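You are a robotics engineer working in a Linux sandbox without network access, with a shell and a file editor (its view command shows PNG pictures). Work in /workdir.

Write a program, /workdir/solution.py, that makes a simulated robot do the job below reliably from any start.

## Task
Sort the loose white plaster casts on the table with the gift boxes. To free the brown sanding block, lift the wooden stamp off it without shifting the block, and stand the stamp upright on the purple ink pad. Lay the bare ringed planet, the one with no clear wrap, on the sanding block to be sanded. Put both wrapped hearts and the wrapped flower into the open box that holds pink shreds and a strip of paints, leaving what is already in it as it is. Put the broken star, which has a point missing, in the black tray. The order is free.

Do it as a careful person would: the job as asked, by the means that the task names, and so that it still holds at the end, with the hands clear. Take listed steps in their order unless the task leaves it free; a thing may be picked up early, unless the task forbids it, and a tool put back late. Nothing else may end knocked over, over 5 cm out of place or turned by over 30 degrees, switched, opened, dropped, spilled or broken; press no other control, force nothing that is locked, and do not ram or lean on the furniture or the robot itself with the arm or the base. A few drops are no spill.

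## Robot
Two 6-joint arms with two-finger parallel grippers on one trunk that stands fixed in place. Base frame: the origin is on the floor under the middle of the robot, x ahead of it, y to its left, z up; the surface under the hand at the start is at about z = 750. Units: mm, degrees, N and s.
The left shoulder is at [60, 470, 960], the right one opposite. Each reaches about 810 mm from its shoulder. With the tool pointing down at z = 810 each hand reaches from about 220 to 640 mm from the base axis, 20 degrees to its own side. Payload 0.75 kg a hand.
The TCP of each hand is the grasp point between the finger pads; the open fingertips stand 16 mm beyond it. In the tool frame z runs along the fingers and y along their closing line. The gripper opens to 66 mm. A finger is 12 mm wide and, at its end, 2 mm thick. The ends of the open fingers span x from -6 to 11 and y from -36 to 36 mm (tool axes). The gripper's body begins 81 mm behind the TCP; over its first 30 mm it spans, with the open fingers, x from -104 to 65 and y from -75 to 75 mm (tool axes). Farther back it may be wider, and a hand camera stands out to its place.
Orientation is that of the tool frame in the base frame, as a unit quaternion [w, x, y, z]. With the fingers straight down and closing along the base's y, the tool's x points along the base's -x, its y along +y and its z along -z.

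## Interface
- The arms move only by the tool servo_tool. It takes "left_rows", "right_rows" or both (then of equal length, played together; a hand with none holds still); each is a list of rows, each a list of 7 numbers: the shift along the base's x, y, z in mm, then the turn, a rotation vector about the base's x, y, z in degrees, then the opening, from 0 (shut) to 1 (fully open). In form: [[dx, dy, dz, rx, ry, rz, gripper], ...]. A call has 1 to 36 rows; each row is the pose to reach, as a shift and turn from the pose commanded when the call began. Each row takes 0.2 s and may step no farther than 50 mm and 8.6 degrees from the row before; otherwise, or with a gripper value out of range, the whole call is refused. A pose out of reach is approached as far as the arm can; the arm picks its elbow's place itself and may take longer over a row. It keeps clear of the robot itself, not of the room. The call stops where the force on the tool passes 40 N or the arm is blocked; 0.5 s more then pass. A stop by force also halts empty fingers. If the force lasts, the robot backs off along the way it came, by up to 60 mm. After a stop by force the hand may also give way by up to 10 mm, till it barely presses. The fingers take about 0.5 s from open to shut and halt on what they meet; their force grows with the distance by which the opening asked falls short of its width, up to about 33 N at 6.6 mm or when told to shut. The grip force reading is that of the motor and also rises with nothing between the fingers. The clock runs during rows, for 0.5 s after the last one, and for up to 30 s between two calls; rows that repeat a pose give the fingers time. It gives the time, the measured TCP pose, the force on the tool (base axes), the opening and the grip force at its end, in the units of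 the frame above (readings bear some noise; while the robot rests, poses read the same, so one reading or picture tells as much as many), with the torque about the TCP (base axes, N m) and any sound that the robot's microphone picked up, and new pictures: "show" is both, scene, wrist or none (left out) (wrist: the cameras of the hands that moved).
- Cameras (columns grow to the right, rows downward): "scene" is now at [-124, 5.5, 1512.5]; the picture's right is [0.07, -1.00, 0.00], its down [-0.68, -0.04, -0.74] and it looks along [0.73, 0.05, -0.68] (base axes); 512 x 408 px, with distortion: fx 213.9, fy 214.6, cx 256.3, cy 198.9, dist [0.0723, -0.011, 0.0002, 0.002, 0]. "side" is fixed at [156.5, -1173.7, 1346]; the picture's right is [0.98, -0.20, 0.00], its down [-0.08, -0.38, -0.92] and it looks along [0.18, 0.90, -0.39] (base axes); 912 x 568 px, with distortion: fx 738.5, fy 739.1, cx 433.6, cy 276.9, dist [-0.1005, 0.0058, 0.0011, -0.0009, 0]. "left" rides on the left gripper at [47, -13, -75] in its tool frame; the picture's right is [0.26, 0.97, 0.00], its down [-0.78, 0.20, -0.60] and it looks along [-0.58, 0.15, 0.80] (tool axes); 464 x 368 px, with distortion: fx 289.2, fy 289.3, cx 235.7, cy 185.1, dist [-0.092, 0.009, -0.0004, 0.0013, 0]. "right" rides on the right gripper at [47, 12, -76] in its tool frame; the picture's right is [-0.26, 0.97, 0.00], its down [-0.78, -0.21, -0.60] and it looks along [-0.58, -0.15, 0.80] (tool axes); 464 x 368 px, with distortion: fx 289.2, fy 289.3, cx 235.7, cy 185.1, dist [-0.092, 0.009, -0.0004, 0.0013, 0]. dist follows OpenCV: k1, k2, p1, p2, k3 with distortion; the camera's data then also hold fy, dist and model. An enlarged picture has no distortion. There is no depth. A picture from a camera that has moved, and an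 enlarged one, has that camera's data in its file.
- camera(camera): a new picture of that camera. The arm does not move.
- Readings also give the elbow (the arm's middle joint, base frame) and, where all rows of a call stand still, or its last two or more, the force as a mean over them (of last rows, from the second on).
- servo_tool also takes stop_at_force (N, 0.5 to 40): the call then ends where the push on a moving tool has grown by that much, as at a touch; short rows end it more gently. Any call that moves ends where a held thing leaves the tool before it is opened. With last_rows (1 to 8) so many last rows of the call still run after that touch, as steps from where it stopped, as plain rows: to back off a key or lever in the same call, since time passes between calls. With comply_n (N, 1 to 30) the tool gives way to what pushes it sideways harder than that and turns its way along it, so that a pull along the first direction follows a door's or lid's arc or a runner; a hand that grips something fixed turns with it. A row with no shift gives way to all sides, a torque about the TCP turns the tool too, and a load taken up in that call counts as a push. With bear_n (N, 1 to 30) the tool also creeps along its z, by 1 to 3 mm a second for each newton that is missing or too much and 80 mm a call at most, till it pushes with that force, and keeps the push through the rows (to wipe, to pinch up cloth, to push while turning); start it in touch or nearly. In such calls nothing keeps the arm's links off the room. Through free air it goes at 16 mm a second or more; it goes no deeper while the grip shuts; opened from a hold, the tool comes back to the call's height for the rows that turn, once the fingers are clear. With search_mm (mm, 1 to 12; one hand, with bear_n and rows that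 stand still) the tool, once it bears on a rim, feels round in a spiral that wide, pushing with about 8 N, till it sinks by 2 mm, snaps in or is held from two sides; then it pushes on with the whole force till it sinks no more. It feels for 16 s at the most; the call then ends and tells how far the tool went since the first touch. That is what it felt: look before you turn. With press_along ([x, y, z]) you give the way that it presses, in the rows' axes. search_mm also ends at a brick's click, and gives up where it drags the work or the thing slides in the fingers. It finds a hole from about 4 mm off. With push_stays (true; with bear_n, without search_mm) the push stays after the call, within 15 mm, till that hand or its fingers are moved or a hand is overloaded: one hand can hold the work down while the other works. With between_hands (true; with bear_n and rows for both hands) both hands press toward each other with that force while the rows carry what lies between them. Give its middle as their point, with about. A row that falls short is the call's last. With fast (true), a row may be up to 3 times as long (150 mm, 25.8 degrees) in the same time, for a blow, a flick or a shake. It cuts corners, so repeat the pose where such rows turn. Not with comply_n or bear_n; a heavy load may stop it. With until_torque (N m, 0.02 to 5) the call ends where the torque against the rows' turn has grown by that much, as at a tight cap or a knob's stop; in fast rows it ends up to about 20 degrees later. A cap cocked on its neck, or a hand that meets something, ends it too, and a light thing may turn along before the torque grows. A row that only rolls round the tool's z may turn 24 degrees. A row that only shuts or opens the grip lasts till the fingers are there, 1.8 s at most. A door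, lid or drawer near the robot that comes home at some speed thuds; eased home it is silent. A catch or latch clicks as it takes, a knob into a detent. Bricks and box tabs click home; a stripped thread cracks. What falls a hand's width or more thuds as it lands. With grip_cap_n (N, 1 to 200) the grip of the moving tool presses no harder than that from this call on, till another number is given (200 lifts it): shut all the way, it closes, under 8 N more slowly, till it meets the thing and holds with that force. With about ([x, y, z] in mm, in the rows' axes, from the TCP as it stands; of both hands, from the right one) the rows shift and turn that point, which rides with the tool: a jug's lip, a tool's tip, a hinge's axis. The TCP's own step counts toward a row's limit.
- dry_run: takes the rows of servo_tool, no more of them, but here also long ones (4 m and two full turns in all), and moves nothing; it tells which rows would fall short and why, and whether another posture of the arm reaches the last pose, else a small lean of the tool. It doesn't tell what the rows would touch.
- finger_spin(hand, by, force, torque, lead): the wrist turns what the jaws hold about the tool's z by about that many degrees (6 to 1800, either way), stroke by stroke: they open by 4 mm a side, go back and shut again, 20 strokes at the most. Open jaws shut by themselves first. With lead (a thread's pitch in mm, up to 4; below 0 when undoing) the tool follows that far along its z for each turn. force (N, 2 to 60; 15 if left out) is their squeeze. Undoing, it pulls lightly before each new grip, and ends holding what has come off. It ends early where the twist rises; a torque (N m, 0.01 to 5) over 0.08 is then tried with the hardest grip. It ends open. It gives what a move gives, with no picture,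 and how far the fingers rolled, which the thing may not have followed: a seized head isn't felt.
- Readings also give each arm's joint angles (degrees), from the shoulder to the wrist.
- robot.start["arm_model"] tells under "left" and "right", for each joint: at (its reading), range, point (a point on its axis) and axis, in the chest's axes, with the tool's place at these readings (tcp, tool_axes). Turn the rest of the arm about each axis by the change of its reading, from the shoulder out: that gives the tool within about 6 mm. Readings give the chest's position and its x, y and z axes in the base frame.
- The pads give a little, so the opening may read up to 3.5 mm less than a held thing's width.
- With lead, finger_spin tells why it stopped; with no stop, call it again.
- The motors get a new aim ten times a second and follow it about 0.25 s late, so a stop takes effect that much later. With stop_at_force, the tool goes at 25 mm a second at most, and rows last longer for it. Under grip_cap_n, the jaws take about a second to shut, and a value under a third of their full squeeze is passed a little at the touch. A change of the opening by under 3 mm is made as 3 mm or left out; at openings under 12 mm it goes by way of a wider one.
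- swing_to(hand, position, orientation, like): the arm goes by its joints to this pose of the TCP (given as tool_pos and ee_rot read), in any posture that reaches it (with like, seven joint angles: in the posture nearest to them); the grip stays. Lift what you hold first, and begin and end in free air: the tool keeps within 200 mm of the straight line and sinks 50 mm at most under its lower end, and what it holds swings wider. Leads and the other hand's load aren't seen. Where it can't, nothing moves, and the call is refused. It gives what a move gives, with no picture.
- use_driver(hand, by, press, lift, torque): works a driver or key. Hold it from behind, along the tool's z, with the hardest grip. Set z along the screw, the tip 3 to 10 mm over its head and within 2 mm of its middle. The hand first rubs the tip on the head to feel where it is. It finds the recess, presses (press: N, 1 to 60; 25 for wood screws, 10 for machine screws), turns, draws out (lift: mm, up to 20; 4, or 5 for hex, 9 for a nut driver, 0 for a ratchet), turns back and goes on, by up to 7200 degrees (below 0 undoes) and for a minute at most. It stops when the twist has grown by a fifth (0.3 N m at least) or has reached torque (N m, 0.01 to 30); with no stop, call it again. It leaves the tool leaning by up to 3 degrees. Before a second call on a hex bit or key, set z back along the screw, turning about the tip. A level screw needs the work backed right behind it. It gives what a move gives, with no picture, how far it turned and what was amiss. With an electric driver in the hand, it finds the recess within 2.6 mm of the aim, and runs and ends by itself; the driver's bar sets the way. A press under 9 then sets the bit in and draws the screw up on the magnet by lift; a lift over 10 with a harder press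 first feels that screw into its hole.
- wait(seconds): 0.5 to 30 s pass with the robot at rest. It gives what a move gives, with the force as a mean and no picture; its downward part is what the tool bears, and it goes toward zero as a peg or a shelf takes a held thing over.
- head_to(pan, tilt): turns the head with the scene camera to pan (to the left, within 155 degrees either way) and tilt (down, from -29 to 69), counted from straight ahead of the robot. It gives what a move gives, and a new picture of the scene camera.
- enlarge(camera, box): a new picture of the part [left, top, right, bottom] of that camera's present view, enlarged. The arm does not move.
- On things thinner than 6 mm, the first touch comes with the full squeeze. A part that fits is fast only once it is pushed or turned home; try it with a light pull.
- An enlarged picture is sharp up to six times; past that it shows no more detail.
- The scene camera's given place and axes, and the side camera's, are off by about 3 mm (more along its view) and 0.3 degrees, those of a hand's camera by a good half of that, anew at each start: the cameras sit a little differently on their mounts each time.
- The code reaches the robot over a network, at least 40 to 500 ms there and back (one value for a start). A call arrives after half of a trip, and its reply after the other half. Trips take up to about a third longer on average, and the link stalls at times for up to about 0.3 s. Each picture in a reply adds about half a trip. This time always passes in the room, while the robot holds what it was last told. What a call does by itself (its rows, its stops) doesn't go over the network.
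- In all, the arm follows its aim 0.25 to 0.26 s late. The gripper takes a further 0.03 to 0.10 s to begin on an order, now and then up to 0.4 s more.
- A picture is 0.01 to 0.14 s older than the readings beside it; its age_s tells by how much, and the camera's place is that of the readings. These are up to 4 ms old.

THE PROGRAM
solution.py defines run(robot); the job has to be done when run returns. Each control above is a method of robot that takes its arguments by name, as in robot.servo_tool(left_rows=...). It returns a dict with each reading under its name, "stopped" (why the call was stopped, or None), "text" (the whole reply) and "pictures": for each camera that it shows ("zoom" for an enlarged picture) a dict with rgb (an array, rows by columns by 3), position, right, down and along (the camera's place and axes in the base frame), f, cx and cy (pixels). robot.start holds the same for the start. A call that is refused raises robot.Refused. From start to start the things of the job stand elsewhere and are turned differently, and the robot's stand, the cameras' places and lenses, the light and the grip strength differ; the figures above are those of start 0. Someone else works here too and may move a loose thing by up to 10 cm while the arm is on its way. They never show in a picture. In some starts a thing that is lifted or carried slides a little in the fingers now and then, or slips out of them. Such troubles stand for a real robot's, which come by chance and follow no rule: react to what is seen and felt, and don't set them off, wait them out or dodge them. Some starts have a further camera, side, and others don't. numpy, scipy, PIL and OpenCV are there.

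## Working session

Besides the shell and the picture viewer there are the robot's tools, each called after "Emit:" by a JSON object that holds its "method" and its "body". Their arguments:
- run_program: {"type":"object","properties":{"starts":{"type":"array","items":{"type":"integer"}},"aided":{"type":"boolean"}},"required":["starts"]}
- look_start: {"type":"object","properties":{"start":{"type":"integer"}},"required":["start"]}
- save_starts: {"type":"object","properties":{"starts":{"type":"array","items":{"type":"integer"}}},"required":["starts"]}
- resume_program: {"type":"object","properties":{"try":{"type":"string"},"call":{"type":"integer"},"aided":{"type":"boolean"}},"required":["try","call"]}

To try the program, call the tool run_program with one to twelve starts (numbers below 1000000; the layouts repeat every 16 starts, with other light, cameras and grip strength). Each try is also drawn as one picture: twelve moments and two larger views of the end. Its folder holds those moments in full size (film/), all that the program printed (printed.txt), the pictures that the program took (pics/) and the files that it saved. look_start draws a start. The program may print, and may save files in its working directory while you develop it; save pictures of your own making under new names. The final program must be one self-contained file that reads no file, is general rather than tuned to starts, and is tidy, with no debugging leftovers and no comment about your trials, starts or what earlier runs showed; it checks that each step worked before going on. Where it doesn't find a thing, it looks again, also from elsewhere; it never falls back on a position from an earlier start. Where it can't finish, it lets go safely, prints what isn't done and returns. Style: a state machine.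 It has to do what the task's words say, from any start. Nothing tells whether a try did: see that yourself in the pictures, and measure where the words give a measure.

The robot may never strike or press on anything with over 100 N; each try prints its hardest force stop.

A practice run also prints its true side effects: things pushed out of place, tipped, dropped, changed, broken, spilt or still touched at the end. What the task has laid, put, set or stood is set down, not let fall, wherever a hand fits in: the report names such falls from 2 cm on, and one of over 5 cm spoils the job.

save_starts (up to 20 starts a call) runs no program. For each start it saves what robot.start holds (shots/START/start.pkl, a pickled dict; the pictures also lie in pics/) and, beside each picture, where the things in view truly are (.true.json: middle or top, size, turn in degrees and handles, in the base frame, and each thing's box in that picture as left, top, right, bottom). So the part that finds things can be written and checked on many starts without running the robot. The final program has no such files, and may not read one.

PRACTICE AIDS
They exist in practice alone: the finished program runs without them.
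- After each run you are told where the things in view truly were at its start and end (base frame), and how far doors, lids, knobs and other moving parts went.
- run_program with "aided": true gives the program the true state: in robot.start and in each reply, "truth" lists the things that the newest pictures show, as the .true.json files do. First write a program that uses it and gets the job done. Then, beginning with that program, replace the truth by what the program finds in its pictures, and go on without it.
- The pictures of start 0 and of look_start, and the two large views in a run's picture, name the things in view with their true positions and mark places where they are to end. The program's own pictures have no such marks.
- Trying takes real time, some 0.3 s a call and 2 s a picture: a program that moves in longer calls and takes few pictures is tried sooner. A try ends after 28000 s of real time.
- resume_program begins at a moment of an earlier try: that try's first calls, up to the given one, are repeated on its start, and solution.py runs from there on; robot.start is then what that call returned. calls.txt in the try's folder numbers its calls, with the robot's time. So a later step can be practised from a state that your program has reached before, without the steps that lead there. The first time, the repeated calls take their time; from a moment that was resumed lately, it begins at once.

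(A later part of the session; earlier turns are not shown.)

```bash
cd /workdir; cat src/d_things.py src/e_find.py
```

```text
# --------------------------------------------------------------------------
# What the things look like and how they can be held
# --------------------------------------------------------------------------

def ring(radius, count=36):
    """A closed outline; the radius is a number or a function of the angle in radians."""
    angles = np.linspace(0, 2 * np.pi, count, endpoint=False)
    return np.stack([np.cos(angles), np.sin(angles)], axis=1) * np.c_[radius(angles) if callable(radius) else radius]


def oblong(length, width, corner=2.0):
    arc = ring(corner, 16) @ turn_about(2, 11.25)[:2, :2].T
    return arc + np.sign(arc) * [length / 2 - corner, width / 2 - corner]


def mirrored(half):
    return np.array(half + [(-x, y) for x, y in reversed(half) if x], float)


def layers(outline, profile):
    """Level slices through a body, from an outline and its (height, scale) profile."""
    heights, scales = np.transpose(profile)
    levels = np.linspace(heights[0], heights[-1], int(np.ceil((heights[-1] - heights[0]) / 2)) + 1)
    return [np.c_[outline * np.interp(z, heights, scales), np.full(len(outline), z)] for z in levels]


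@dataclass(frozen=True)
class Solid:
    """A box whose upright edges are rounded."""
    pose: Pose
    half: np.ndarray
    rounding: float = 0.0

    @staticmethod
    def upright(frame, x, y, half_x, half_y, rounding, bottom, top):
        return Solid(frame @ Pose.level(x, y, (bottom + top) / 2, 0), np.array([half_x, half_y, (top - bottom) / 2]), rounding)

    def distance(self, points):
        """From the points to the surface; below zero inside."""
        beyond = np.abs(self.pose.to_local(points)) - self.half + [self.rounding, self.rounding, 0]
        x, y, z = np.moveaxis(beyond, -1, 0)
        flat = np.hypot(np.maximum(x, 0), np.maximum(y, 0)) + np.minimum(np.maximum(x, y), 0) - self.rounding
        return np.hypot(np.maximum(flat, 0), np.maximum(z, 0)) + np.minimum(np.maximum(flat, z), 0)

    def outlines(self):
        outline = oblong(*2 * self.half[:2], max(self.rounding, 0.1))
        return [self.pose.to_base(points) for points in layers(outline, [(-self.half[2], 1.0), (self.half[2], 1.0)])]


@dataclass(frozen=True)
class Grip:
    """A way to hold a thing, in its own frame."""
    at: tuple           # the point midway between the two contacts
    across: float       # direction of the closing line
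    width: float
    opening: float
    depth: float = 12.0  # where along the tool's z the pads touch

    def hand(self, flip, lean, cant):
        axes = hand_axes(self.across - 90 + flip, lean, cant)
        return Pose(self.at - axes @ [2.5, 0, self.depth], axes)


@dataclass(frozen=True, eq=False)
class Kind:
    name: str
    colour: str         # the key of its picture in Colours
    slices: list        # the part of it that shows in that colour
    period: float       # the turn after which it looks the same
    core: float         # radius of a disc that its colour about fills
    solids: list        # x, y, half length, half width, rounding, bottom, top
    grips: list = field(default_factory=list)
    tugs: list = field(default_factory=list)    # holds that only serve to drag it into the open

    @property
    def height(self):
        return max(solid[-1] for solid in self.solids)


WRAPPED = [(1, 1.0), (12, 1.0), (16, 0.86), (19, 0.6)]
HEART = Kind("heart", "plaster",
             layers(mirrored([(0, -28.5), (6, -23), (19, -10), (27, -1), (30.5, 6), (31, 12), (29, 19), (24, 24.5),
                              (17, 27), (9, 26), (0, 22.5)]), WRAPPED), 360, 20,
             [(15, 11, 17, 17, 17, 0, 20), (-15, 11, 17, 17, 17, 0, 20), (0, -1, 20, 20, 20, 0, 20),
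              (0, -20, 8, 8, 8, 0, 18)],
             [Grip((7, 3, 7.5), 44, 55, 66), Grip((-7, 3, 7.5), 136, 55, 66)])
FLOWER = Kind("flower", "plaster", layers(ring(lambda a: 27.4 + 1.7 * np.cos(6 * a), 72), WRAPPED), 60, 20,
              [(0, 0, 29, 29, 29, 0, 20)], [Grip((0, 0, 7.5), across, 53, 66) for across in (30, 90, 150)])
STAR = Kind("broken star", "plaster",
            layers(np.array([(0, -15.7), (22.3, -26.5), (19.3, -2), (36.5, 15), (28, 17.5), (16.7, 13.5), (6.3, 19),
                             (-3.7, 15), (-14.2, 18.7), (-25.7, 15.5), (-37, 16), (-19.7, -2), (-22.7, -26.5)]),
                   [(2, 1.0), (10, 1.0), (15, 0.84), (18, 0.6)]), 360, 20,
            [(0, -3, 21, 22, 3, 0, 18), (0, 12, 36, 7, 5, 0, 16)],
            [Grip((0, -4, 7.5), 0, 39, 60), Grip((0, 2, 7.5), 90, 33, 58)])
PLANET = Kind("planet", "plaster",
              layers(ring(22.7), [(7, 1.0), (13, 1.0), (17, 0.85), (20, 0.6)])
              + layers(ring(1.0) * [38, 11.5], [(7, 1.0), (11, 1.0), (14, 0.85)]), 180, 20,
              [(0, 0, 23, 23, 23, 0, 20), (0, 0, 38, 8, 8, 0, 14)], [Grip((0, 0, 7.5), 90, 46, 60)],
              [Grip((x, 0, 7.5), 90, 16, 29) for x in (-30, 30)])
STAMP = Kind("stamp", "smooth tan",
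             [*layers(ring(9.7), [(78, 1.0)]), *layers(oblong(16, 28) + [21, 0], [(25, 1.0)]),
              *layers(oblong(16, 28) - [21, 0], [(25, 1.0)])], 180, 9,
             [(0, 0, 30.5, 15.5, 1, 0, 25), (0, 0, 15, 15, 15, 25, 78)],
             [Grip((0, 0, 65), across, 30, 60, -3) for across in range(0, 180, 15)])
BLOCK = Kind("sanding block", "tan", layers(oblong(109, 62, 3), [(31, 1.0)]), 180, 42, [(0, 0, 55, 31, 3, 0, 31)])
PAD = Kind("ink pad", "purple", layers(oblong(87, 55), [(14, 1.0)]), 180, 34, [(0, 0, 47, 32, 2, 0, 14.5)])
SPONGE = Kind("sponge", "green", layers(oblong(94, 66, 6), [(32, 1.0)]), 180, 44, [(0, 0, 47, 33, 5, 0, 32)])
TRAY = Kind("black tray", "black", layers(oblong(148, 104, 11), [(0, 0.9), (23, 1.0)]), 180, 55,
            [(0, side * 48, 74, 4, 0, 0, 24) for side in (-1, 1)] + [(side * 70, 0, 4, 52, 0, 0, 24) for side in (-1, 1)])
BOX = Kind("open box", "paints", layers(oblong(108, 222), [(0, 1.0), (55, 1.0)]), 360, 0,
           [(side * 52, 0, 2, 111, 0, 0, 56) for side in (-1, 1)] + [(0, side * 107, 54, 4, 0, 0, 56) for side in (-1, 1)]
           + [(0, 0, 52, 105, 0, 0, 38), (27, 0, 14, 86, 10, 0, 50)])
CASTS = (HEART, FLOWER, STAR, PLANET)
TRAY_FLOOR = 4.0
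PAINT_POTS = {"pink": -71.0, "orange": -42.5, "grass": -14.0, "yellow": 14.5, "blue": 72.0}
PAINT_ROW, PAINT_TOP = 26.5, 50.0


def lid_of(box):
    """The open lid with its side flaps and tuck flap, from the pose of the box."""
    lid = box @ Pose(np.array([54.0, 0.0, 55.0]), turn_about(1, 25.0))
    return ([Solid.upright(lid, 0, 0, 2, 108, 0, 0, 108), Solid.upright(box, 97, 0, 4, 108, 0, 150, 203)]
            + [Solid.upright(lid, -18, side * 112, 18, 5, 0, 12, 100) for side in (-1, 1)]
            + [Solid.upright(box, 76, side * 111, 22, 4, 0, 150, 198) for side in (-1, 1)])


def stacks_behind(box):
    """The stacked gift boxes against which the open box stands."""
    frame = Pose.level(*box.at, 0.0)
    return [Solid.upright(frame, 330, 190, 228, 300, 0, 0, 228), Solid.upright(frame, 330, -230, 225, 125, 0, 0, 172),
            Solid.upright(frame, 200, 422, 122, 58, 0, 168, 228), Solid.upright(frame, 200, 307, 104, 58, 0, 168, 228)]


@dataclass(frozen=True, eq=False)
class Thing:
    """A thing where it was seen; its frame lies under its middle."""
    kind: Kind
    pose: Pose
    score: float = 1.0

    def outlines(self):
        return [self.pose.to_base(points) for points in self.kind.slices]

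    def solids(self):
        return [Solid.upright(self.pose, *solid) for solid in self.kind.solids]

    def covers(self, point, margin=0.0):
        """Whether the point lies over the thing, that far inside its edge."""
        half = np.abs(np.concatenate(self.kind.slices)[:, :2]).max(axis=0)
        return bool((np.abs(self.pose.to_local(point)[:2]) < half - margin).all())
# --------------------------------------------------------------------------
# Finding things by colour and outline
# --------------------------------------------------------------------------

WOOD = np.log([78.0, 55.0, 42.0])


def ramp(values, zero, one):
    return np.clip((values - zero) / (one - zero), 0, 1)


def colour_shares(chart):
    """How far each pixel has each colour (0 to 1), with the table's wood as the reference."""
    logs = np.log(blur(chart.rgb, 0.6) + 2)
    warm, yellow = logs[..., 0] - logs[..., 1], logs[..., 1] - logs[..., 2]
    wood = chart.seen & (np.abs(warm - 0.38) < 0.14) & (np.abs(yellow - 0.25) < 0.25) & (logs[..., 0] > 3.6)
    if wood.sum() > 500:
        logs += (WOOD - np.median(logs[wood], axis=0)).astype(np.float32)
    red, green, blue = np.moveaxis(logs, -1, 0)
    warm, yellow = red - green, green - blue
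    grain = np.sqrt(blur((green - blur(green, 1.5)) ** 2, 1.5))
    tan = ramp(warm, 0.06, 0.13) * ramp(yellow, 0.17, 0.27)
    shares = {
        "plaster": ramp(blue, 3.85, 4.95) * ramp(red - blue, 0.55, 0.3),
        "tan": tan * ramp(blur(green, 1.2), 4.2, 4.55),
        "smooth tan": tan * ramp(green, 4.2, 4.5) * blur(ramp(cv2.erode(grain, disc(2)), 0.04, 0.02), 1.0),
        "purple": ramp(-yellow, 0.15, 0.33) * ramp(warm, 0.03, 0.14) * ramp(green, 4.7, 4.4),
        "green": ramp(-warm, 0.15, 0.35) * ramp(yellow, 0.05, 0.2),
        "black": ramp(red, 4.1, 3.65) * ramp(blue, 4.2, 3.85),
        "pink": ramp(warm, 0.55, 0.7) * ramp(-yellow, 0.4, 0.55),
        "orange": ramp(warm, 0.45, 0.6) * ramp(yellow, 0.7, 0.9) * ramp(red, 4.6, 4.9),
        "grass": ramp(-warm, 0.8, 1.0) * ramp(yellow, 0.2, 0.35),
        "yellow": ramp(warm, 0.3, 0.2) * ramp(yellow, 0.8, 1.1) * ramp(green, 4.6, 4.9),
        "blue": ramp(-yellow, 0.45, 0.6) * ramp(-warm, 0.6, 0.9),
    }
    return {name: (share * chart.seen).astype(np.float32) for name, share in shares.items()}


def silhouette(chart, outlines, shape, offset=0.0, scale=1):
    mask = np.zeros(shape, np.uint8)
    for points in outlines:
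        pixels = np.clip((chart.pixels(points) - offset) * scale, -3e4, 3e4)
        cv2.fillPoly(mask, [np.round(pixels * 16).astype(np.int32)], 1, shift=4)
    return mask


class Finder:
    """Looks for things in one chart."""

    def __init__(self, chart):
        self.chart = chart
        self.shares = colour_shares(chart)
        self.clear = chart.seen.astype(np.float32)
        self.free = self.clear.copy()

    def mask(self, solids):
        outlines = [outline for solid in solids for outline in solid.outlines()]
        return cv2.dilate(silhouette(self.chart, outlines, self.clear.shape), disc(1)) > 0

    def skip(self, solids):
        """From now on, looks for nothing on these bodies."""
        self.free[self.mask(solids)] = 0

    def hide(self, things):
        """Takes these things, and no others, to hide the edges of what is looked for."""
        self.clear = np.float32(self.chart.seen & ~self.mask(solid for thing in things for solid in thing.solids()))

    def spots(self, colour, radius, least, count):
        """The pixels round which a disc is filled best by the colour."""
        kernel = disc(int(radius)).astype(np.float32)
        share = self.shares[colour] * self.free
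        if colour == "plaster":
            share = cv2.morphologyEx(share, cv2.MORPH_OPEN, disc(4))
        fill = cv2.filter2D(share, -1, kernel / kernel.sum())
        fill += 0.2 * blur(fill, radius / 2)
        found = []
        while len(found) < count and fill.max() > least:
            found.append(cv2.minMaxLoc(fill)[3])
            cv2.circle(fill, found[-1], int(2.2 * radius), 0, -1)
        return np.array(found, float).reshape(-1, 2)

    def edge(self, thing):
        """Pixels along the thing's silhouette and the outward directions there."""
        outlines = thing.outlines()
        pixels = self.chart.pixels(np.concatenate(outlines))
        corner = pixels.min(axis=0) - 3
        mask = silhouette(self.chart, outlines, (np.ptp(pixels, axis=0)[::-1] * 2 + 14).astype(int), corner, 2)
        loops = [loop[:, 0] / 2 + corner for loop in cv2.findContours(mask, cv2.RETR_EXTERNAL, cv2.CHAIN_APPROX_NONE)[0]]
        line = np.concatenate(loops)
        along = unit(np.concatenate([np.roll(loop, -4, axis=0) - np.roll(loop, 4, axis=0) for loop in loops]))
        keep = np.linspace(0, len(line), 90, endpoint=False).astype(int)
        return line[keep], along[keep, ::-1] * [-1, 1]

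    def match(self, thing, reach, step):
        """The thing shifted to where its silhouette meets the most contrast."""
        line, outward = self.edge(thing)
        steps = np.arange(-reach, reach + 1e-6, step)
        shifts = np.stack(np.meshgrid(steps, steps), axis=-1).reshape(-1, 1, 2)
        share, depth = self.shares[thing.kind.colour], 1.0 + step / 2
        inside, outside = line - depth * outward + shifts, line + depth * outward + shifts
        known = sample(self.clear, outside)
        contrast = np.tanh(2.5 * (sample(share, inside) - sample(share, outside)))
        scores = (contrast * known).sum(axis=1) / np.maximum(known.sum(axis=1), 0.7 * len(line))
        best = scores.argmax()
        middle = thing.pose.at + UP * thing.kind.slices[len(thing.kind.slices) // 2][0, 2]
        moved = self.chart.points(self.chart.pixels(middle) + shifts[best, 0], middle[2]) - middle
        return Thing(thing.kind, thing.pose.shifted(moved), float(scores[best]))

    def fit(self, thing, reach, swing):
        """The best match within a reach (mm) and a swing (degrees) of the thing."""
        for step, turn in ((2.0, 8.0), (1.0, 3.0), (0.5, 1.0)):
            turns = np.arange(-np.floor(swing / turn), np.floor(swing / turn) + 1) * turn
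            thing = max((self.match(replace(thing, pose=thing.pose.nudged([0, 0, 0, 0, 0, by])), reach, step)
                         for by in turns), key=lambda found: found.score)
            reach, swing = 1.5 * step, 0.75 * turn
        return thing

    def fit_at(self, kind, pixel, z, rise, reach):
        """The best match of a kind standing at height z, of which a spot that much higher was seen."""
        x, y, _ = self.chart.points(pixel, z + rise)
        return self.fit(Thing(kind, Pose.level(x, y, z, 0.0)), reach, kind.period / 2)

    def box(self):
        """The open box, told by the row of paint pots in it."""
        seen = [(along, self.chart.points(pixel, TABLE_Z + PAINT_TOP)[:2])
                for colour, along in PAINT_POTS.items() for pixel in self.spots(colour, 11, 0.55, 3)]
        best = []
        for (first, start), (second, end) in itertools.combinations(seen, 2):
            if first != second:
                way = unit((end - start) * np.sign(second - first))
                row = [(along, at) for along, at in seen if np.linalg.norm(start + way * (along - first) - at) < 5]
                best = max(best, row, key=len)
        if len(best) < 3:
            return None
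        way, middle = np.polyfit([along for along, _ in best], np.array([at for _, at in best]), 1)
        pose = Pose.level(*middle, TABLE_Z, np.degrees(np.arctan2(-way[0], way[1])))
        return Thing(BOX, pose.shifted(-PAINT_ROW * pose.axes[:, 0]), len(best) / len(PAINT_POTS))


SURE = 0.55


@dataclass
class Scene:
    """What one survey showed."""
    stacks: list
    things: list

    def all(self, kind):
        return [thing for thing in self.things if thing.kind is kind]

    def one(self, kind):
        return next(iter(self.all(kind)), None)

    def support(self, point):
        """The thing that a cast or the stamp at this point stands on; None for the table."""
        return next((thing for thing in self.things
                     if thing.kind in (BLOCK, PAD, SPONGE, TRAY) and thing.covers(point)), None)

    def floor(self, point):
        support = self.support(point)
        return TABLE_Z + (0.0 if support is None else TRAY_FLOOR if support.kind is TRAY else support.kind.height)

    def solids(self, without=None):
        solids = self.stacks + [solid for thing in self.things if thing is not without for solid in thing.solids()]
        return solids + [solid for box in self.all(BOX) for solid in lid_of(box.pose)]


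def best_of(things, least=SURE):
    return max((thing for thing in things if thing.score >= least), key=lambda thing: thing.score, default=None)


def standing_at(finder, scene, kinds, pixel, rise, reach):
    """Matches of the kinds on each support on which they could show at that pixel."""
    for z in {scene.floor(finder.chart.points(pixel, TABLE_Z + height + rise)) for height in (0, 15, 31)}:
        finder.hide([thing for thing in scene.things if thing.kind is BOX or thing.kind in (BLOCK, SPONGE) and z == TABLE_Z])
        matches = (finder.fit_at(kind, pixel, z, rise, reach) for kind in kinds)
        yield from (thing for thing in matches if scene.floor(thing.pose.at) == z)


def read_scene(chart, earlier=None):
    """The things in a chart, or None without the box. A box that hasn't moved keeps its earlier pose."""
    finder = Finder(chart)
    box, known = finder.box(), earlier and earlier.one(BOX)
    if known and (box is None or np.linalg.norm(box.pose.at - known.pose.at) < 6):
        box = known
    if box is None:
        return None
    scene = Scene(earlier.stacks if earlier else stacks_behind(box.pose), [box])
    finder.skip(box.solids())
    knobs = finder.spots(STAMP.colour, STAMP.core, 0.5, 8)
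    finder.skip(scene.stacks + lid_of(box.pose)[:1])
    for kind in (BLOCK, PAD, SPONGE, TRAY):
        scene.things += filter(None, [best_of((finder.fit_at(kind, pixel, TABLE_Z, kind.height, 20)
                                               for pixel in finder.spots(kind.colour, kind.core, 0.3, 4)), 0.4)])
    scene.things += filter(None, [best_of((stamp for pixel in knobs
                                           for stamp in standing_at(finder, scene, [STAMP], pixel, STAMP.height, 10)), 0.4)])
    casts = [best_of(standing_at(finder, scene, CASTS, pixel, 10, 12))
             for pixel in finder.spots("plaster", 20, 0.7, 14)]
    for cast in sorted(filter(None, casts), key=lambda cast: -cast.score):
        apart = all(np.linalg.norm(cast.pose.at - other.pose.at) > 35 for other in scene.things if other.kind in CASTS)
        if apart and len(scene.all(cast.kind)) < (2 if cast.kind is HEART else 1):
            scene.things.append(cast)
    return scene
```

```bash
cd /workdir; cat src/f_arm.py src/g_plan.py
```

```text
# --------------------------------------------------------------------------
# Learning where a hand truly is, from the table's pattern in its pictures
# --------------------------------------------------------------------------

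PATCH = 11


def texture(chart):
    """The chart's fine pattern, freed of brightness and contrast."""
    seen = chart.seen.astype(np.float32)
    grey = np.log(chart.rgb.mean(axis=-1).clip(0) + 12)

    def mean(image, sigma):
        return blur(image * seen, sigma) / (blur(seen, sigma) + 1e-6)

    fine = mean(grey, 0.9) - mean(grey, 5)
    return np.float32(fine / np.sqrt(mean(fine * fine, 6) + 0.015 ** 2) * seen)


class TableMap:
    """The bare table top as the head camera saw it."""

    def __init__(self, view, scene):
        self.chart = Chart.of(view, *WORK_AREA, TABLE_Z + 0.5)
        self.texture = texture(self.chart)
        outlines = [outline for solid in scene.solids() for outline in solid.outlines()]
        self.bare = self.chart.seen & (silhouette(self.chart, outlines, self.chart.seen.shape) == 0)

    def matches(self, view, reach):
        """Points of the table and the pixels at which the view shows them, sought within a reach."""
        corner, size = self.chart.corner, np.array(self.bare.shape)
        first = np.clip(view.pose.at[:2] - 260 - corner[:2], 0, size - 100).astype(int)
        last = np.minimum(first + 520, size)
        chart = Chart.of(view, corner[:2] + first, corner[:2] + last, corner[2])
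        window = np.s_[first[0]:last[0], first[1]:last[1]]
        mine, known, wide = texture(chart), self.texture[window], PATCH + reach
        usable = cv2.erode(np.uint8(chart.seen), disc(PATCH + 3)) & cv2.erode(np.uint8(self.bare[window]), disc(6))
        points, guesses = [], []
        for i, j in np.argwhere(usable[wide:-wide:7, wide:-wide:7]) * 7 + wide:
            scores = cv2.matchTemplate(known[i - wide:i + wide + 1, j - wide:j + wide + 1],
                                       mine[i - PATCH:i + PATCH + 1, j - PATCH:j + PATCH + 1], cv2.TM_CCOEFF_NORMED)
            a, b = np.unravel_index(scores.argmax(), scores.shape)
            if scores[a, b] > 0.6 and 0 < min(a, b) and max(a, b) < 2 * reach:
                before, after = scores[[a - 1, a], [b, b - 1]], scores[[a + 1, a], [b, b + 1]]
                peak = np.array([a, b]) - reach + 0.5 * (before - after) / (before + after - 2 * scores[a, b] - 1e-6)
                guesses.append(chart.corner + [i, j, 0])
                points.append(guesses[-1] + [*peak, 0])
        return np.reshape(points, (-1, 3)), view.project(np.reshape(guesses, (-1, 3)))


class Calibration:
    """A Kalman filter over an arm's joint offsets, the shift of its base and the seat of its camera."""
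    START = np.array([1.2, 1.5, 2, 3, 3.5, 3.5, 10, 10, 10, 1.5, 1.5, 1.5, 0.2, 0.2, 0.2])
    DRIFT = np.array([0.1, 0.1, 0.1, 0.3, 0.3, 0.3, 0.6, 0.6, 0.6, 0, 0, 0, 0, 0, 0])

    def __init__(self, side):
        self.side = side
        self.state = np.zeros(15)
        self.spread = np.diag(self.START ** 2)
        self.pictures = 0
        self.random = np.random.default_rng(0)

    def hand(self, joints, state=None):
        state = self.state if state is None else state
        return forward(self.side, joints + state[:6]).shifted(state[6:9])

    def joints(self, poses):
        """The joint readings at which the hand truly has these poses."""
        at, axes = np.array([pose.at for pose in poses]), np.array([pose.axes for pose in poses])
        return inverse(self.side, at - self.state[6:9], axes) - self.state[:6]

    def corrected(self, view, joints, state=None):
        state = self.state if state is None else state
        seat = forward(self.side, joints).inverse() @ view.pose
        return replace(view, pose=self.hand(joints, state) @ seat.nudged(state[9:]))

    def learn(self, view, joints, table):
        """Updates the filter from a picture; nothing changes unless enough of the table agrees."""
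        spread, state = self.spread + np.diag(self.DRIFT ** 2), self.state

        def change(slopes, misses, noise):
            slopes = slopes.reshape(-1, 15)
            posterior = np.linalg.inv(np.linalg.inv(spread) + slopes.T @ slopes / noise ** 2)
            return posterior @ slopes.T @ misses.ravel() / noise ** 2, posterior

        for reach in ((42, 10, 3), (12, 3))[self.pictures > 0]:
            guess = self.corrected(view, joints, state)
            points, pixels = table.matches(guess, reach)
            if len(points) < 15:
                return False
            slopes = np.stack([(self.corrected(view, joints, state + step).project(points) - guess.project(points)) / 0.01
                               for step in np.eye(15) * 0.01], axis=-1)
            misses = pixels - guess.project(points) + slopes @ (state - self.state)
            agree, tolerance = np.zeros(len(points), bool), 1.6 + reach / 14
            for _ in range(400 if reach > 8 else 60):
                few = self.random.choice(len(points), 3, replace=False)
                step, _ = change(slopes[few], misses[few], 0.7)
                if step @ np.linalg.solve(spread, step) < 30:
                    agree = max(agree, np.linalg.norm(misses - slopes @ step, axis=1) < tolerance, key=np.sum)
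            if agree.sum() < 15:
                return False
            step, posterior = change(slopes[agree], misses[agree], np.sqrt(agree.sum() / 15))
            state = self.state + step
        if agree.sum() < 25 or agree.mean() < 0.5:
            return False
        self.state, self.spread, self.pictures = state, posterior, self.pictures + 1
        return True


# --------------------------------------------------------------------------
# Driving an arm
# --------------------------------------------------------------------------

FULL_OPENING = 66.0
LAG_RISING = np.array([0.18, 0.12, 0.1, 0.15, 0.25, 0.25])
LAG_FALLING = np.array([-0.2, -1.5, -0.98, -0.25, -0.42, -0.25])
LEAST_WRIST_BEND = 9.0
JOINT_STEP = 7.0


class Arm:
    """Moves one arm along joint paths, leading each joint by what friction and gravity hold it back."""

    def __init__(self, robot, side):
        self.robot, self.side = robot, side
        self.calibration = Calibration(side)
        self.opening = FULL_OPENING
        self.read(robot.start)
        self.command = forward(side, self.joints + (LAG_RISING + LAG_FALLING) / 2)

    def read(self, reply):
        w, x, y, z = reply[self.side + "_ee_rot"]
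        at = np.array(reply[self.side + "_tool_pos"], float)
        self.joints = inverse(self.side, at, Rotation.from_quat([x, y, z, w]).as_matrix())
        self.gap = reply[self.side + "_finger_gap"]

    @property
    def pose(self):
        return self.calibration.hand(self.joints)

    def joints_for(self, poses):
        """Joint readings for the poses; NaN where one is beyond reach or the wrist is too straight."""
        joints = self.calibration.joints(poses)
        good = ((joints > JOINT_LOW + 3) & (joints < JOINT_HIGH - 3)).all(axis=1)
        good &= (joints[:, 4] > LEAST_WRIST_BEND) & (joints[:, 2] > 12)
        return np.where(good[:, None], joints, np.nan)

    def servo(self, steps, **options):
        rows = [[*map(float, step), self.opening / FULL_OPENING] for step in steps]
        reply = self.robot.servo_tool(**{self.side + "_rows": rows}, **options)
        self.read(reply)
        return reply

    def follow(self, path, **options):
        """Runs through the joint readings; returns why the arm was stopped, or None."""
        for part in np.array_split(path, int(np.ceil(len(path) / 24))):
            before, commands = self.joints, []
            lag = np.clip(inverse(self.side, self.command.at, self.command.axes) - before, LAG_FALLING, LAG_RISING)
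            for joints in part:
                moves = np.abs(joints - before) > 0.03
                lag = np.where(moves, np.where(joints > before, LAG_RISING, LAG_FALLING), lag)
                before = np.where(moves, joints, before)
                commands.append(forward(self.side, joints + lag))
            reply = self.servo([self.command.step_to(pose) for pose in commands + commands[-1:]], **options)
            miss = self.joints - part[-1]
            if reply["stopped"] or "short" in reply["text"]:
                self.command = forward(self.side, self.joints + (LAG_RISING + LAG_FALLING) / 2)
                return reply["stopped"] or "it fell short"
            self.command = forward(self.side, part[-1] + lag + 0.6 * np.clip(miss, -1.5, 1.5))
        return None

    def run(self, path):
        stopped = self.follow(path)
        if stopped:
            raise Trouble(f"the {self.side} arm was stopped: {stopped}")

    def line(self, *poses, mm=8.0):
        """The joint path along straight lines through the poses."""
        corners = [self.pose, *poses]
        path = [self.joints]
        for joints in self.calibration.joints([pose for a, b in zip(corners, corners[1:]) for pose in a.line_to(b, mm)]):
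            step = np.abs(joints - path[-1]).max()
            if not step < 60:
                raise Trouble(f"the {self.side} arm can't follow a straight line there")
            path += list(np.linspace(path[-1], joints, int(step / JOINT_STEP) + 2)[1:])
        return np.array(path[1:])

    def set_fingers(self, opening):
        self.opening = float(np.clip(opening, 0, FULL_OPENING))
        self.servo([np.zeros(6)] * 2)

    def look(self, table):
        """The hand camera's view, after learning from it where the hand is."""
        reply = self.robot.camera(camera=self.side)
        self.read(reply)
        view = View.of(reply["pictures"][self.side])
        self.calibration.learn(view, self.joints, table)
        return self.calibration.corrected(view, self.joints)
# --------------------------------------------------------------------------
# Planning grasps and ways that keep the hand clear
# --------------------------------------------------------------------------

BASE = Pose.level(0, 0, 0, 0)
TABLE = Solid.upright(BASE, 700, 0, 520, 900, 0, 0, TABLE_Z)
ROBOT = [Solid.upright(BASE, 0, 0, 180, 700, 0, 0, 835)] + [
    Solid.upright(BASE, *shoulder[:2], 70, 70, 70, 0, 1020) for shoulder in SHOULDERS.values()]
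HAND_BLOCKS = [((-17, -77, -98), (32, 77, -70)), ((45, -25, -88), (68, 25, -62)), ((-105, -23, -143), (-60, 23, -103)),
               ((-60, -25, -140), (25, 25, -120)), ((-30, -25, -215), (30, 25, -140))]
LEANS = range(-40, 41, 8)
HOVER = Pose(np.array([8.0, 0.0, -70.0]), np.eye(3))
BOX_SLOTS = (-64.0, 64.0, 0.0)
BOX_FILL = 42.0
ROOMY = 10.0


def hand_points(gap):
    """Points on the fingers and the edges of the hand's parts, in the tool frame, each with a slack."""
    points = []
    for z in (17, 11, 4, -4, -13, -24, -37, -50, -62):
        back, front = (np.interp(z, [-55, -50, 17], ends) for ends in ([-19, -25, -3.5], [19, 29, 8.5]))
        points += itertools.product((back, (back + front) / 2, front),
                                    np.outer([-1, 1], gap / 2 + np.array([0, min(2 + 0.42 * (17 - z), 28)])).ravel(), [z])
    for low, high in HAND_BLOCKS:
        grid = np.array(list(itertools.product(*(np.linspace(a, b, (b - a) // 14 + 2) for a, b in zip(low, high)))))
        points += list(grid[((grid == low) | (grid == high)).sum(axis=1) >= 2])
    return np.c_[points, np.clip(0.04 * (17 - np.array(points)[:, 2]), 0, 4)]


def body_points(kind):
    """Points round a thing, in its own frame."""
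    rims = [solid.outlines() for solid in Thing(kind, BASE).solids()]
    return np.concatenate([outline for rim in rims for outline in (rim[0], rim[len(rim) // 2])])


def clearances(poses, points, solids):
    """For each hand pose, how far the points stay from the solids, less their slack."""
    at, axes = np.array([pose.at for pose in poses]), np.array([pose.axes for pose in poses])
    placed = points[:, :3] @ np.swapaxes(axes, 1, 2) + at[:, None]
    slack, least = points[:, 3], np.full(len(poses), 60.0)
    for solid in solids:
        near = solid.distance(at - 100 * axes[..., 2]) < 190
        if near.any():
            least[near] = np.minimum(least[near], (solid.distance(placed[near]) - slack).min(axis=1))
    return least


def sunk(solids, z):
    """The solids, with those that reach no higher than a floor at z moved out of the fingertips' way."""
    return [replace(solid, pose=solid.pose.shifted(-14 * UP)) if solid.pose.at[2] + solid.half[2] < z + 2 else solid
            for solid in solids]


def joint_path(side, corners, mm):
    """Joint readings along straight lines in joint space, in steps that move the hand little."""
    path = []
    for start, end in zip(corners, corners[1:]):
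        _, _, at, axes = chain(side, np.linspace(start, end, 21))
        length = np.linalg.norm(np.diff(at, axis=0), axis=1).max() * 20
        turn = np.linalg.norm(to_vector(axes[1:] @ np.swapaxes(axes[:-1], 1, 2)), axis=1).max() * 20
        path += list(np.linspace(start, end, int(max(length / mm, turn / 5.5, np.abs(end - start).max() / JOINT_STEP)) + 2)[1:])


def route(arm, goal, scene, margin=18.0):
    """A joint path through free air to a pose: straight, or by ways that rise and draw back at the ends."""
    solids, points = scene.solids() + ROBOT + [TABLE], hand_points(arm.opening)
    end, best = arm.joints_for([goal])[0], (-np.inf, None)
    needed = min(margin, clearances([arm.pose, goal], points, solids).min() - 1.5)
    lifts = [np.array([-back, 0, up]) for up, back in ((0, 0), (50, 0), (50, 40), (110, 0), (110, 45), (180, 20), (180, 70))]
    for first, last in sorted(itertools.product(lifts, lifts), key=lambda pair: np.abs(pair).sum()):
        between = arm.joints_for([arm.pose.shifted(first), goal.shifted(last)])
        corners = [arm.joints, *between[[first.any(), last.any()]], end]
        if np.isfinite(corners).all():
            room = clearances([arm.calibration.hand(q) for q in joint_path(arm.side, corners, 15)], points, solids).min()
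            best = max(best, (room, corners), key=lambda option: option[0])
            if room >= needed:
                break
    if best[0] < min(needed, 4):
        raise Trouble(f"no free way for the {arm.side} arm")
    return joint_path(arm.side, best[1], 28)


@dataclass(frozen=True)
class Goal:
    """A pose in which a thing may be set down, and how much it is disliked."""
    pose: Pose
    cost: float = 0.0
    slot: float = None


@dataclass(frozen=True)
class Move:
    """One arm takes one thing and sets it down elsewhere."""
    arm: Arm
    thing: Thing
    grip: Grip
    hold: Pose          # of the hand, in the thing's frame
    cost: float
    room: float
    goal: Goal = None
    target: Thing = None
    way: list = None    # poses of the thing between lifting and lowering

    @property
    def grasp(self):
        return self.thing.pose @ self.hold


def discomfort(joints):
    """A cost for postures near a straight wrist or a stretched elbow; infinite beyond reach."""
    cost = 0.012 * np.maximum(35 - joints[:, 4], 0) ** 2 + 0.15 * np.maximum(40 - joints[:, 2], 0)
    return np.nan_to_num(cost, nan=np.inf)


def tightness(room):
    return np.maximum(ROOMY - room, 0) + np.maximum(4 - room, 0) * 2


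def grasps(arms, thing, grips, scene, cants=(0, -5, 5)):
    """The ways to take the thing, best first."""
    solids, moves = sunk(scene.solids(without=thing) + ROBOT, thing.pose.at[2]), []
    for grip in grips:
        options = list(itertools.product((0, 180), LEANS, cants))
        holds = [grip.hand(*option) for option in options]
        stages = [[thing.pose @ hold @ Pose(HOVER.at * share, HOVER.axes) for hold in holds] for share in (0, 0.3, 0.6, 1)]
        rooms = np.min([clearances(poses, hand_points(grip.opening), solids) for poses in stages], axis=0)
        for arm in arms:
            start, above = arm.joints_for(stages[0]), arm.joints_for(stages[-1])
            costs = (np.maximum(discomfort(start), discomfort(above)) + tightness(rooms)
                     + [0.004 * lean ** 2 + 0.5 * abs(cant) for _, lean, cant in options]
                     + 0.004 * abs(thing.pose.at[1] - SHOULDERS[arm.side][1]))
            smooth = np.abs(start - above).max(axis=1) < 70
            moves += [Move(arm, thing, grip, hold, cost, room)
                      for hold, cost, room, fine in zip(holds, costs, rooms, smooth) if fine and room > -1]
    return sorted(moves, key=lambda move: move.cost)


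def loaded_points(move, opening, slack=0.0):
    body = move.hold.to_local(body_points(move.thing.kind))
    return np.r_[hand_points(opening), np.c_[body, np.full(len(body), slack)]]


def carry_way(move, start, goal, scene):
    """The lowest, straightest way on which the held thing stays level and clear: (cost, poses of the thing)."""
    solids, points = scene.solids(without=move.thing) + ROBOT + [TABLE], loaded_points(move, move.grip.width)
    at_ends = clearances([start @ move.hold, goal @ move.hold], points, sunk(solids, max(start.at[2], goal.at[2]))).min()
    best = (np.inf, None)
    for rise, back in sorted(itertools.product((16, 26, 40, 65, 100), (0, 15, 30, 50)), key=lambda pair: pair[0] + 3 * pair[1]):
        cost = 0.04 * (rise + 3 * back)
        if cost > best[0]:
            break
        level = max(start.at[2], goal.at[2]) + rise
        way = [end.shifted([-x, 0, level - end.at[2]]) for end, x in ((start, 0), (start, back), (goal, back), (goal, 0))]
        hands = [pose @ move.hold for a, b in zip(way, way[1:]) for pose in [a, *a.line_to(b, 10, 5)]]
        joints = move.arm.joints_for([pose @ move.hold for pose in start.line_to(way[0])] + hands
                                     + [pose @ move.hold for pose in way[-1].line_to(goal)])
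        if np.abs(np.diff(joints, axis=0)).max() < 35:
            room = clearances(hands, points, solids).min()
            if room > min(at_ends - 2, 1):
                best = min(best, (cost + tightness(room) + discomfort(joints).max(), way), key=lambda option: option[0])
    return best


def with_goal(move, start, goals, scene):
    """The move with the best goal that it can reach from a pose of the thing, or None."""
    solids = sunk(scene.solids(without=move.thing) + ROBOT, min(goal.pose.at[2] for goal in goals))
    hands = [goal.pose @ move.hold for goal in goals]
    joints, points = move.arm.joints_for(hands), loaded_points(move, release_opening(move.grip), slack=-6.0)
    rooms = np.min([clearances([hand.shifted(UP * rise) for hand in hands], points, solids) for rise in (0, 12)], axis=0)
    turns = np.abs([wrap(goal.pose.yaw - start.yaw) for goal in goals])
    costs = np.array([goal.cost for goal in goals]) + tightness(rooms) + discomfort(joints) + 0.015 * turns
    swings = np.abs(joints - move.arm.joints_for([start @ move.hold])).max(axis=1)
    costs = np.where((rooms > -2) & (swings < 170), costs + 0.01 * swings, np.inf)
    for index in np.argsort(costs)[:4]:
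        if np.isfinite(costs[index]):
            cost, way = carry_way(move, start, goals[index].pose, scene)
            if way:
                return replace(move, cost=move.cost + costs[index] + cost, goal=goals[index], way=way)
    return None


def release_opening(grip):
    return min(grip.width + (7 if grip.width > 50 else 14), FULL_OPENING)


def goals_at(target, thing, free_slots):
    """Where the thing may be set down on or in its target."""
    yaws = thing.pose.yaw + np.arange(-150, 151, 10)
    if target.kind is BOX:
        slots = [slot for slot in free_slots if slot] or free_slots or BOX_SLOTS
        return [Goal(Pose.level(*target.pose.to_base([x, slot + y, BOX_FILL]), yaw), 0.1 * abs(x + 16) + 0.3 * abs(y), slot)
                for slot in slots for x in (-16, -11) for y in (-3, 0, 3) for yaw in yaws]
    z = TABLE_Z + (TRAY_FLOOR if target.kind is TRAY else target.kind.height)
    half, goals = np.abs(target.kind.slices[0][:, :2]).max(axis=0), []
    for yaw in yaws:
        pose = Pose.level(*target.pose.at[:2], z, yaw)
        reach = np.abs(target.pose.to_local(pose.to_base(body_points(thing.kind)))[:, :2]).max(axis=0)
        goals.append(Goal(pose, (0.2 if thing.kind is PLANET else 0.7) * np.maximum(reach + 8 - half, 0).max()))
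    return goals


def plan_move(arms, thing, target, scene, free_slots):
    """The best way to bring the thing to its target, or None."""
    goals, best = goals_at(target, thing, free_slots), None
    moves = grasps(arms, thing, thing.kind.grips, scene)
    for count, move in enumerate(moves[:60]):
        if best and (move.cost > min(moves[0].cost + 8, best.cost) or count > 16):
            break
        whole = with_goal(move, thing.pose, goals, scene)
        if whole and (best is None or whole.cost < best.cost):
            best = whole
    return best and replace(best, target=target)


def plan_tug(arms, thing, scene):
    """A short drag that brings a hemmed-in thing to where it can be gripped properly, or None."""
    plans, solids = [], sunk(scene.solids(without=thing) + ROBOT, thing.pose.at[2])
    for move in grasps(arms, thing, thing.kind.tugs, scene, cants=(0, -8, 8))[:3]:
        points = loaded_points(move, move.grip.opening)
        for length, heading in itertools.product((28, 38), range(0, 360, 30)):
            end = thing.pose.shifted(turn_about(2, heading)[:, 0] * length)
            hands = [pose @ move.hold for pose in thing.pose.line_to(end, 6)]
            rooms = clearances(hands, points, solids)
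            if rooms.min() > -1 and rooms[-1] > 6 and np.isfinite(move.arm.joints_for(hands)).all():
                moved = replace(thing, pose=end)
                after = grasps(arms, moved, thing.kind.grips, Scene(scene.stacks, [moved if other is thing else other
                                                                                   for other in scene.things]), cants=(0,))
                if after and scene.floor(end.at) == thing.pose.at[2]:
                    cost = move.cost + after[0].cost + 0.05 * length + 0.2 * abs(end.at[0] - thing.pose.at[0])
                    plans.append(replace(move, cost=cost, goal=Goal(end), way=[]))
    return min(plans, key=lambda move: move.cost, default=None)
```

```bash
cd /workdir; cat dev.py t5.py; cat solution.py | head -150; ls runs | tail -30
```

```text
import glob,pickle,sys,os,json,time
def load(*parts,g=None):
    g={} if g is None else g
    for f in sorted(glob.glob('/workdir/src/*.py')):
        if not parts or os.path.basename(f)[0] in parts: exec(compile(open(f).read(),f,'exec'),g)
    return g
def surveys(g):
    import numpy as np
    out={}
    for f in ['runs/003_start0','runs/004_start13']+sorted(glob.glob('runs/005_start*')):
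        if not os.path.exists(f+'/log.pkl'): continue
        D=pickle.load(open(f+'/log.pkl','rb')); s=int(f.split('start')[1])
        out[s]=g['stitch']([g['View'].of(z) for z in D['Z']],*g['WORK_AREA'])
    return out
def truth(s):
    T={}
    for f in glob.glob(f'/workdir/shots/{s%16}/pics/*.true.json'):
        for t in json.load(open(f))['things']: T[(t['name'],tuple(t.get('centre',t.get('top'))))]=t
    return [(k[0],k[1],t.get('yaw')) for k,t in sorted(T.items())]
def show(rgb): 
    import numpy as np
    return np.clip(np.nan_to_num(rgb),0,255).astype(np.uint8)[...,::-1]
from dev import *
load('a','b','c','d','e','f','g',g=globals())
np.set_printoptions(precision=1,suppress=True,linewidth=200)
class R: pass
def mkarm(side):
    r=R(); r.start={side+'_ee_rot':[0,0,1,0],side+'_tool_pos':[290,520 if side=='left' else -520,1080],side+'_finger_gap':66}; return Arm(r,side)
K={'wrapped plaster heart':(HEART,(1,3.5)),'wrapped plaster flower':(FLOWER,(0,0)),'broken plaster star':(STAR,(2.5,4)),'plaster planet':(PLANET,(0,0)),'stamp':(STAMP,(0,0)),'sanding block':(BLOCK,(0,0)),'ink pad':(PAD,(0,0)),'black tray':(TRAY,(0,0)),'sample box':(BOX,(0,0))}
def scene_of(s):
    th=[]
    for n,c,y in truth(s):
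        if n in K:
            k,o=K[n]; z=782 if c[2]>780 else 750
            th.append(Thing(k,Pose.level(c[0],c[1],z,y+90*(k is BOX))@Pose.level(*o,0,0)))
    b=[t for t in th if t.kind is BOX][0]; th.append(Thing(SPONGE,Pose.level(*(b.pose.at+[33,-169,0]),90)))
    return Scene(stacks_behind(b.pose),th)
def desc(m):
    if m is None: return 'NONE'
    g=m.grasp; z=g.axes[:,2]; yaw=np.degrees(np.arctan2(-g.axes[0,1],g.axes[1,1])); q=m.arm.joints_for([g])[0]
    lean=np.degrees(np.arcsin(z@[np.cos(np.radians(yaw)),np.sin(np.radians(yaw)),0])); cant=np.degrees(np.arcsin(g.axes[2,1]))
    w='' if not m.way else 'up%d bk%d'%(m.way[0].at[2]-max(m.goal.pose.at[2],m.thing.pose.at[2]),m.way[0].at[0]-m.way[1].at[0])
    qq=m.arm.joints_for([m.goal.pose@m.hold])[0]; w+=' q4=%d>%d,%d g%s'%(q[3],qq[3],qq[4],m.goal.slot)
    return '%s y%d l%d c%d q5=%d room%.0f t%d %s cost%.0f'%(m.arm.side[0],round(yaw),round(lean),round(cant),q[4],m.room,round(wrap(m.goal.pose.yaw-m.thing.pose.yaw)),w,m.cost)
if __name__=='__main__':
  for s in map(int,sys.argv[1:]):
    sc=scene_of(s); arms=[mkarm('left'),mkarm('right')]; free=list(BOX_SLOTS); o=[]; t0=time.time()
    H=sorted(sc.all(HEART),key=lambda t:t.pose.at[1])
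    for th,tk in [(sc.one(STAR),TRAY),(H[0],BOX),(sc.one(STAMP),PAD),(sc.one(PLANET),None),(PLANET,BLOCK),(sc.one(FLOWER),BOX),(H[1],BOX)]:
        if th is PLANET: th=sc.one(PLANET)
        m=plan_move(arms,th,sc.one(tk),sc,free) if tk else plan_tug(arms,th,sc)
        r=''
        if m:
            try:
                m.arm.opening=m.grip.opening; r=len(route(m.arm,m.grasp@HOVER,sc))
            except Trouble as e: r='NOROUTE'
            sc.things.remove(th); sc.things.append(Thing(th.kind,m.goal.pose))
            if m.goal.slot is not None: free.remove(m.goal.slot)
        if tk is BOX: o.append('%s: %s r%s'%(th.kind.name[-5:],desc(m),r))
    print(s,'%.0fs'%(time.time()-t0),' | '.join(o),flush=True)
"""Sorts plaster casts on a table with two soft, roughly calibrated arms.

The head camera maps the table and finds the things by their outlines. Each
hand learns where it truly is by matching its own pictures to that map. Every
grasp and carry is planned against a model of the hand and of what stands
around it. A state machine (class Job) runs the steps and checks each of them.

Units are mm and degrees, in the robot's base frame unless noted.
"""
import itertools
from dataclasses import dataclass, field, replace

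import cv2
import numpy as np
from scipy.spatial.transform import Rotation

TABLE_Z = 750.0
UP = np.array([0.0, 0.0, 1.0])


# --------------------------------------------------------------------------
# Geometry
# --------------------------------------------------------------------------

def turn_about(axis, degrees):
    """Rotation matrices about the x (0), y (1) or z (2) axis."""
    angle = np.radians(degrees)
    i, j = (axis + 1) % 3, (axis + 2) % 3
    out = np.zeros(np.shape(angle) + (3, 3))
    out[..., axis, axis] = 1.0
    out[..., i, i] = out[..., j, j] = np.cos(angle)
    out[..., j, i] = np.sin(angle)
    out[..., i, j] = -np.sin(angle)
    return out


def from_vector(degrees):
    return Rotation.from_rotvec(degrees, degrees=True).as_matrix()


def to_vector(matrix):
    return Rotation.from_matrix(matrix).as_rotvec(degrees=True)


def wrap(degrees, period=360.0):
    return (degrees + period / 2) % period - period / 2


def unit(vectors):
    return vectors / (np.linalg.norm(vectors, axis=-1, keepdims=True) + 1e-9)


@dataclass(frozen=True)
class Pose:
    """A place and an orientation (its columns are the frame's axes)."""
    at: np.ndarray
    axes: np.ndarray

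    @staticmethod
    def level(x, y, z, yaw):
        return Pose(np.array([x, y, z], float), turn_about(2, yaw))

    @property
    def yaw(self):
        return float(np.degrees(np.arctan2(self.axes[1, 0], self.axes[0, 0])))

    def __matmul__(self, other):
        return Pose(self.at + self.axes @ other.at, self.axes @ other.axes)

    def inverse(self):
        return Pose(-self.axes.T @ self.at, self.axes.T)

    def to_base(self, points):
        return np.asarray(points, float) @ self.axes.T + self.at

    def to_local(self, points):
        return (np.asarray(points, float) - self.at) @ self.axes

    def shifted(self, shift):
        return Pose(self.at + shift, self.axes)

    def nudged(self, step):
        """Shifted by step[:3] and turned by the rotation vector step[3:]."""
        return Pose(self.at + step[:3], from_vector(step[3:]) @ self.axes)

    def step_to(self, other):
        return np.r_[other.at - self.at, to_vector(other.axes @ self.axes.T)]

    def line_to(self, other, mm=10.0, degrees=4.0):
        """Evenly spaced poses up to the other one, without this one."""
        step = self.step_to(other)
        count = int(np.ceil(max(np.linalg.norm(step[:3]) / mm, np.linalg.norm(step[3:]) / degrees, 1)))
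        return [self.nudged(step * k / count) for k in range(1, count + 1)]


@dataclass(frozen=True)
class View:
    """A picture with its camera; the pose's axes are right, down and along."""
    rgb: np.ndarray
    pose: Pose
    focal: np.ndarray
    centre: np.ndarray
    dist: np.ndarray

    @staticmethod
    def of(picture):
        axes = np.stack([picture["right"], picture["down"], picture["along"]], axis=1)
        return View(picture["rgb"],
                    Pose(np.array(picture["position"], float), Rotation.from_matrix(axes).as_matrix()),
                    np.array([picture["f"], picture.get("fy", picture["f"])]),
                    np.array([picture["cx"], picture["cy"]]),
                    np.array(picture.get("dist", np.zeros(5)), float))

    def project(self, points):
        """Pixels of points; those far outside the field of view get -9999."""
        local = self.pose.to_local(points)
        depth = np.maximum(local[..., 2], 1e-3)
        x, y = local[..., 0] / depth, local[..., 1] / depth
        r2 = x * x + y * y
        k1, k2, p1, p2 = self.dist[:4]
        scale = 1 + k1 * r2 + k2 * r2 * r2
        bent = np.stack([x * scale + 2 * p1 * x * y + p2 * (r2 + 2 * x * x),
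                         y * scale + p1 * (r2 + 2 * y * y) + 2 * p2 * x * y], axis=-1)
        return np.where(r2[..., None] < 2.5, bent * self.focal + self.centre, -9999.0)

    def shows(self, pixels, border=2):
        height, width = self.rgb.shape[:2]
        return ((pixels >= border) & (pixels < [width - border, height - border])).all(axis=-1)

    def on_plane(self, pixels, z):
        """Where the rays through the pixels meet the level plane at height z."""
        matrix = np.array([[self.focal[0], 0, self.centre[0]], [0, self.focal[1], self.centre[1]], [0, 0, 1]])
        flat = cv2.undistortPoints(np.asarray(pixels, float).reshape(-1, 1, 2), matrix, self.dist)[:, 0]
        rays = np.c_[flat, np.ones(len(flat))] @ self.pose.axes.T
        points = self.pose.at + rays * ((z - self.pose.at[2]) / rays[:, 2:])
        return points.reshape(np.shape(pixels)[:-1] + (3,))


def sample(image, pixels):
    """The image's values at an array of pixels, interpolated."""
    flat = np.asarray(pixels, np.float32).reshape(-1, 2)
    grid = np.pad(flat, ((0, -len(flat) % 512), (0, 0))).reshape(-1, 512, 2)
    values = cv2.remap(image, grid, None, cv2.INTER_LINEAR, borderMode=cv2.BORDER_REPLICATE)
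    return values.reshape((-1,) + image.shape[2:])[:len(flat)].reshape(np.shape(pixels)[:-1] + image.shape[2:])


def blur(image, sigma):
    return cv2.GaussianBlur(image, (0, 0), sigma)


002_start0
003_start0
004_start13
005_start16
005_start17
005_start18
005_start19
005_start20
005_start21
005_start22
005_start23
```

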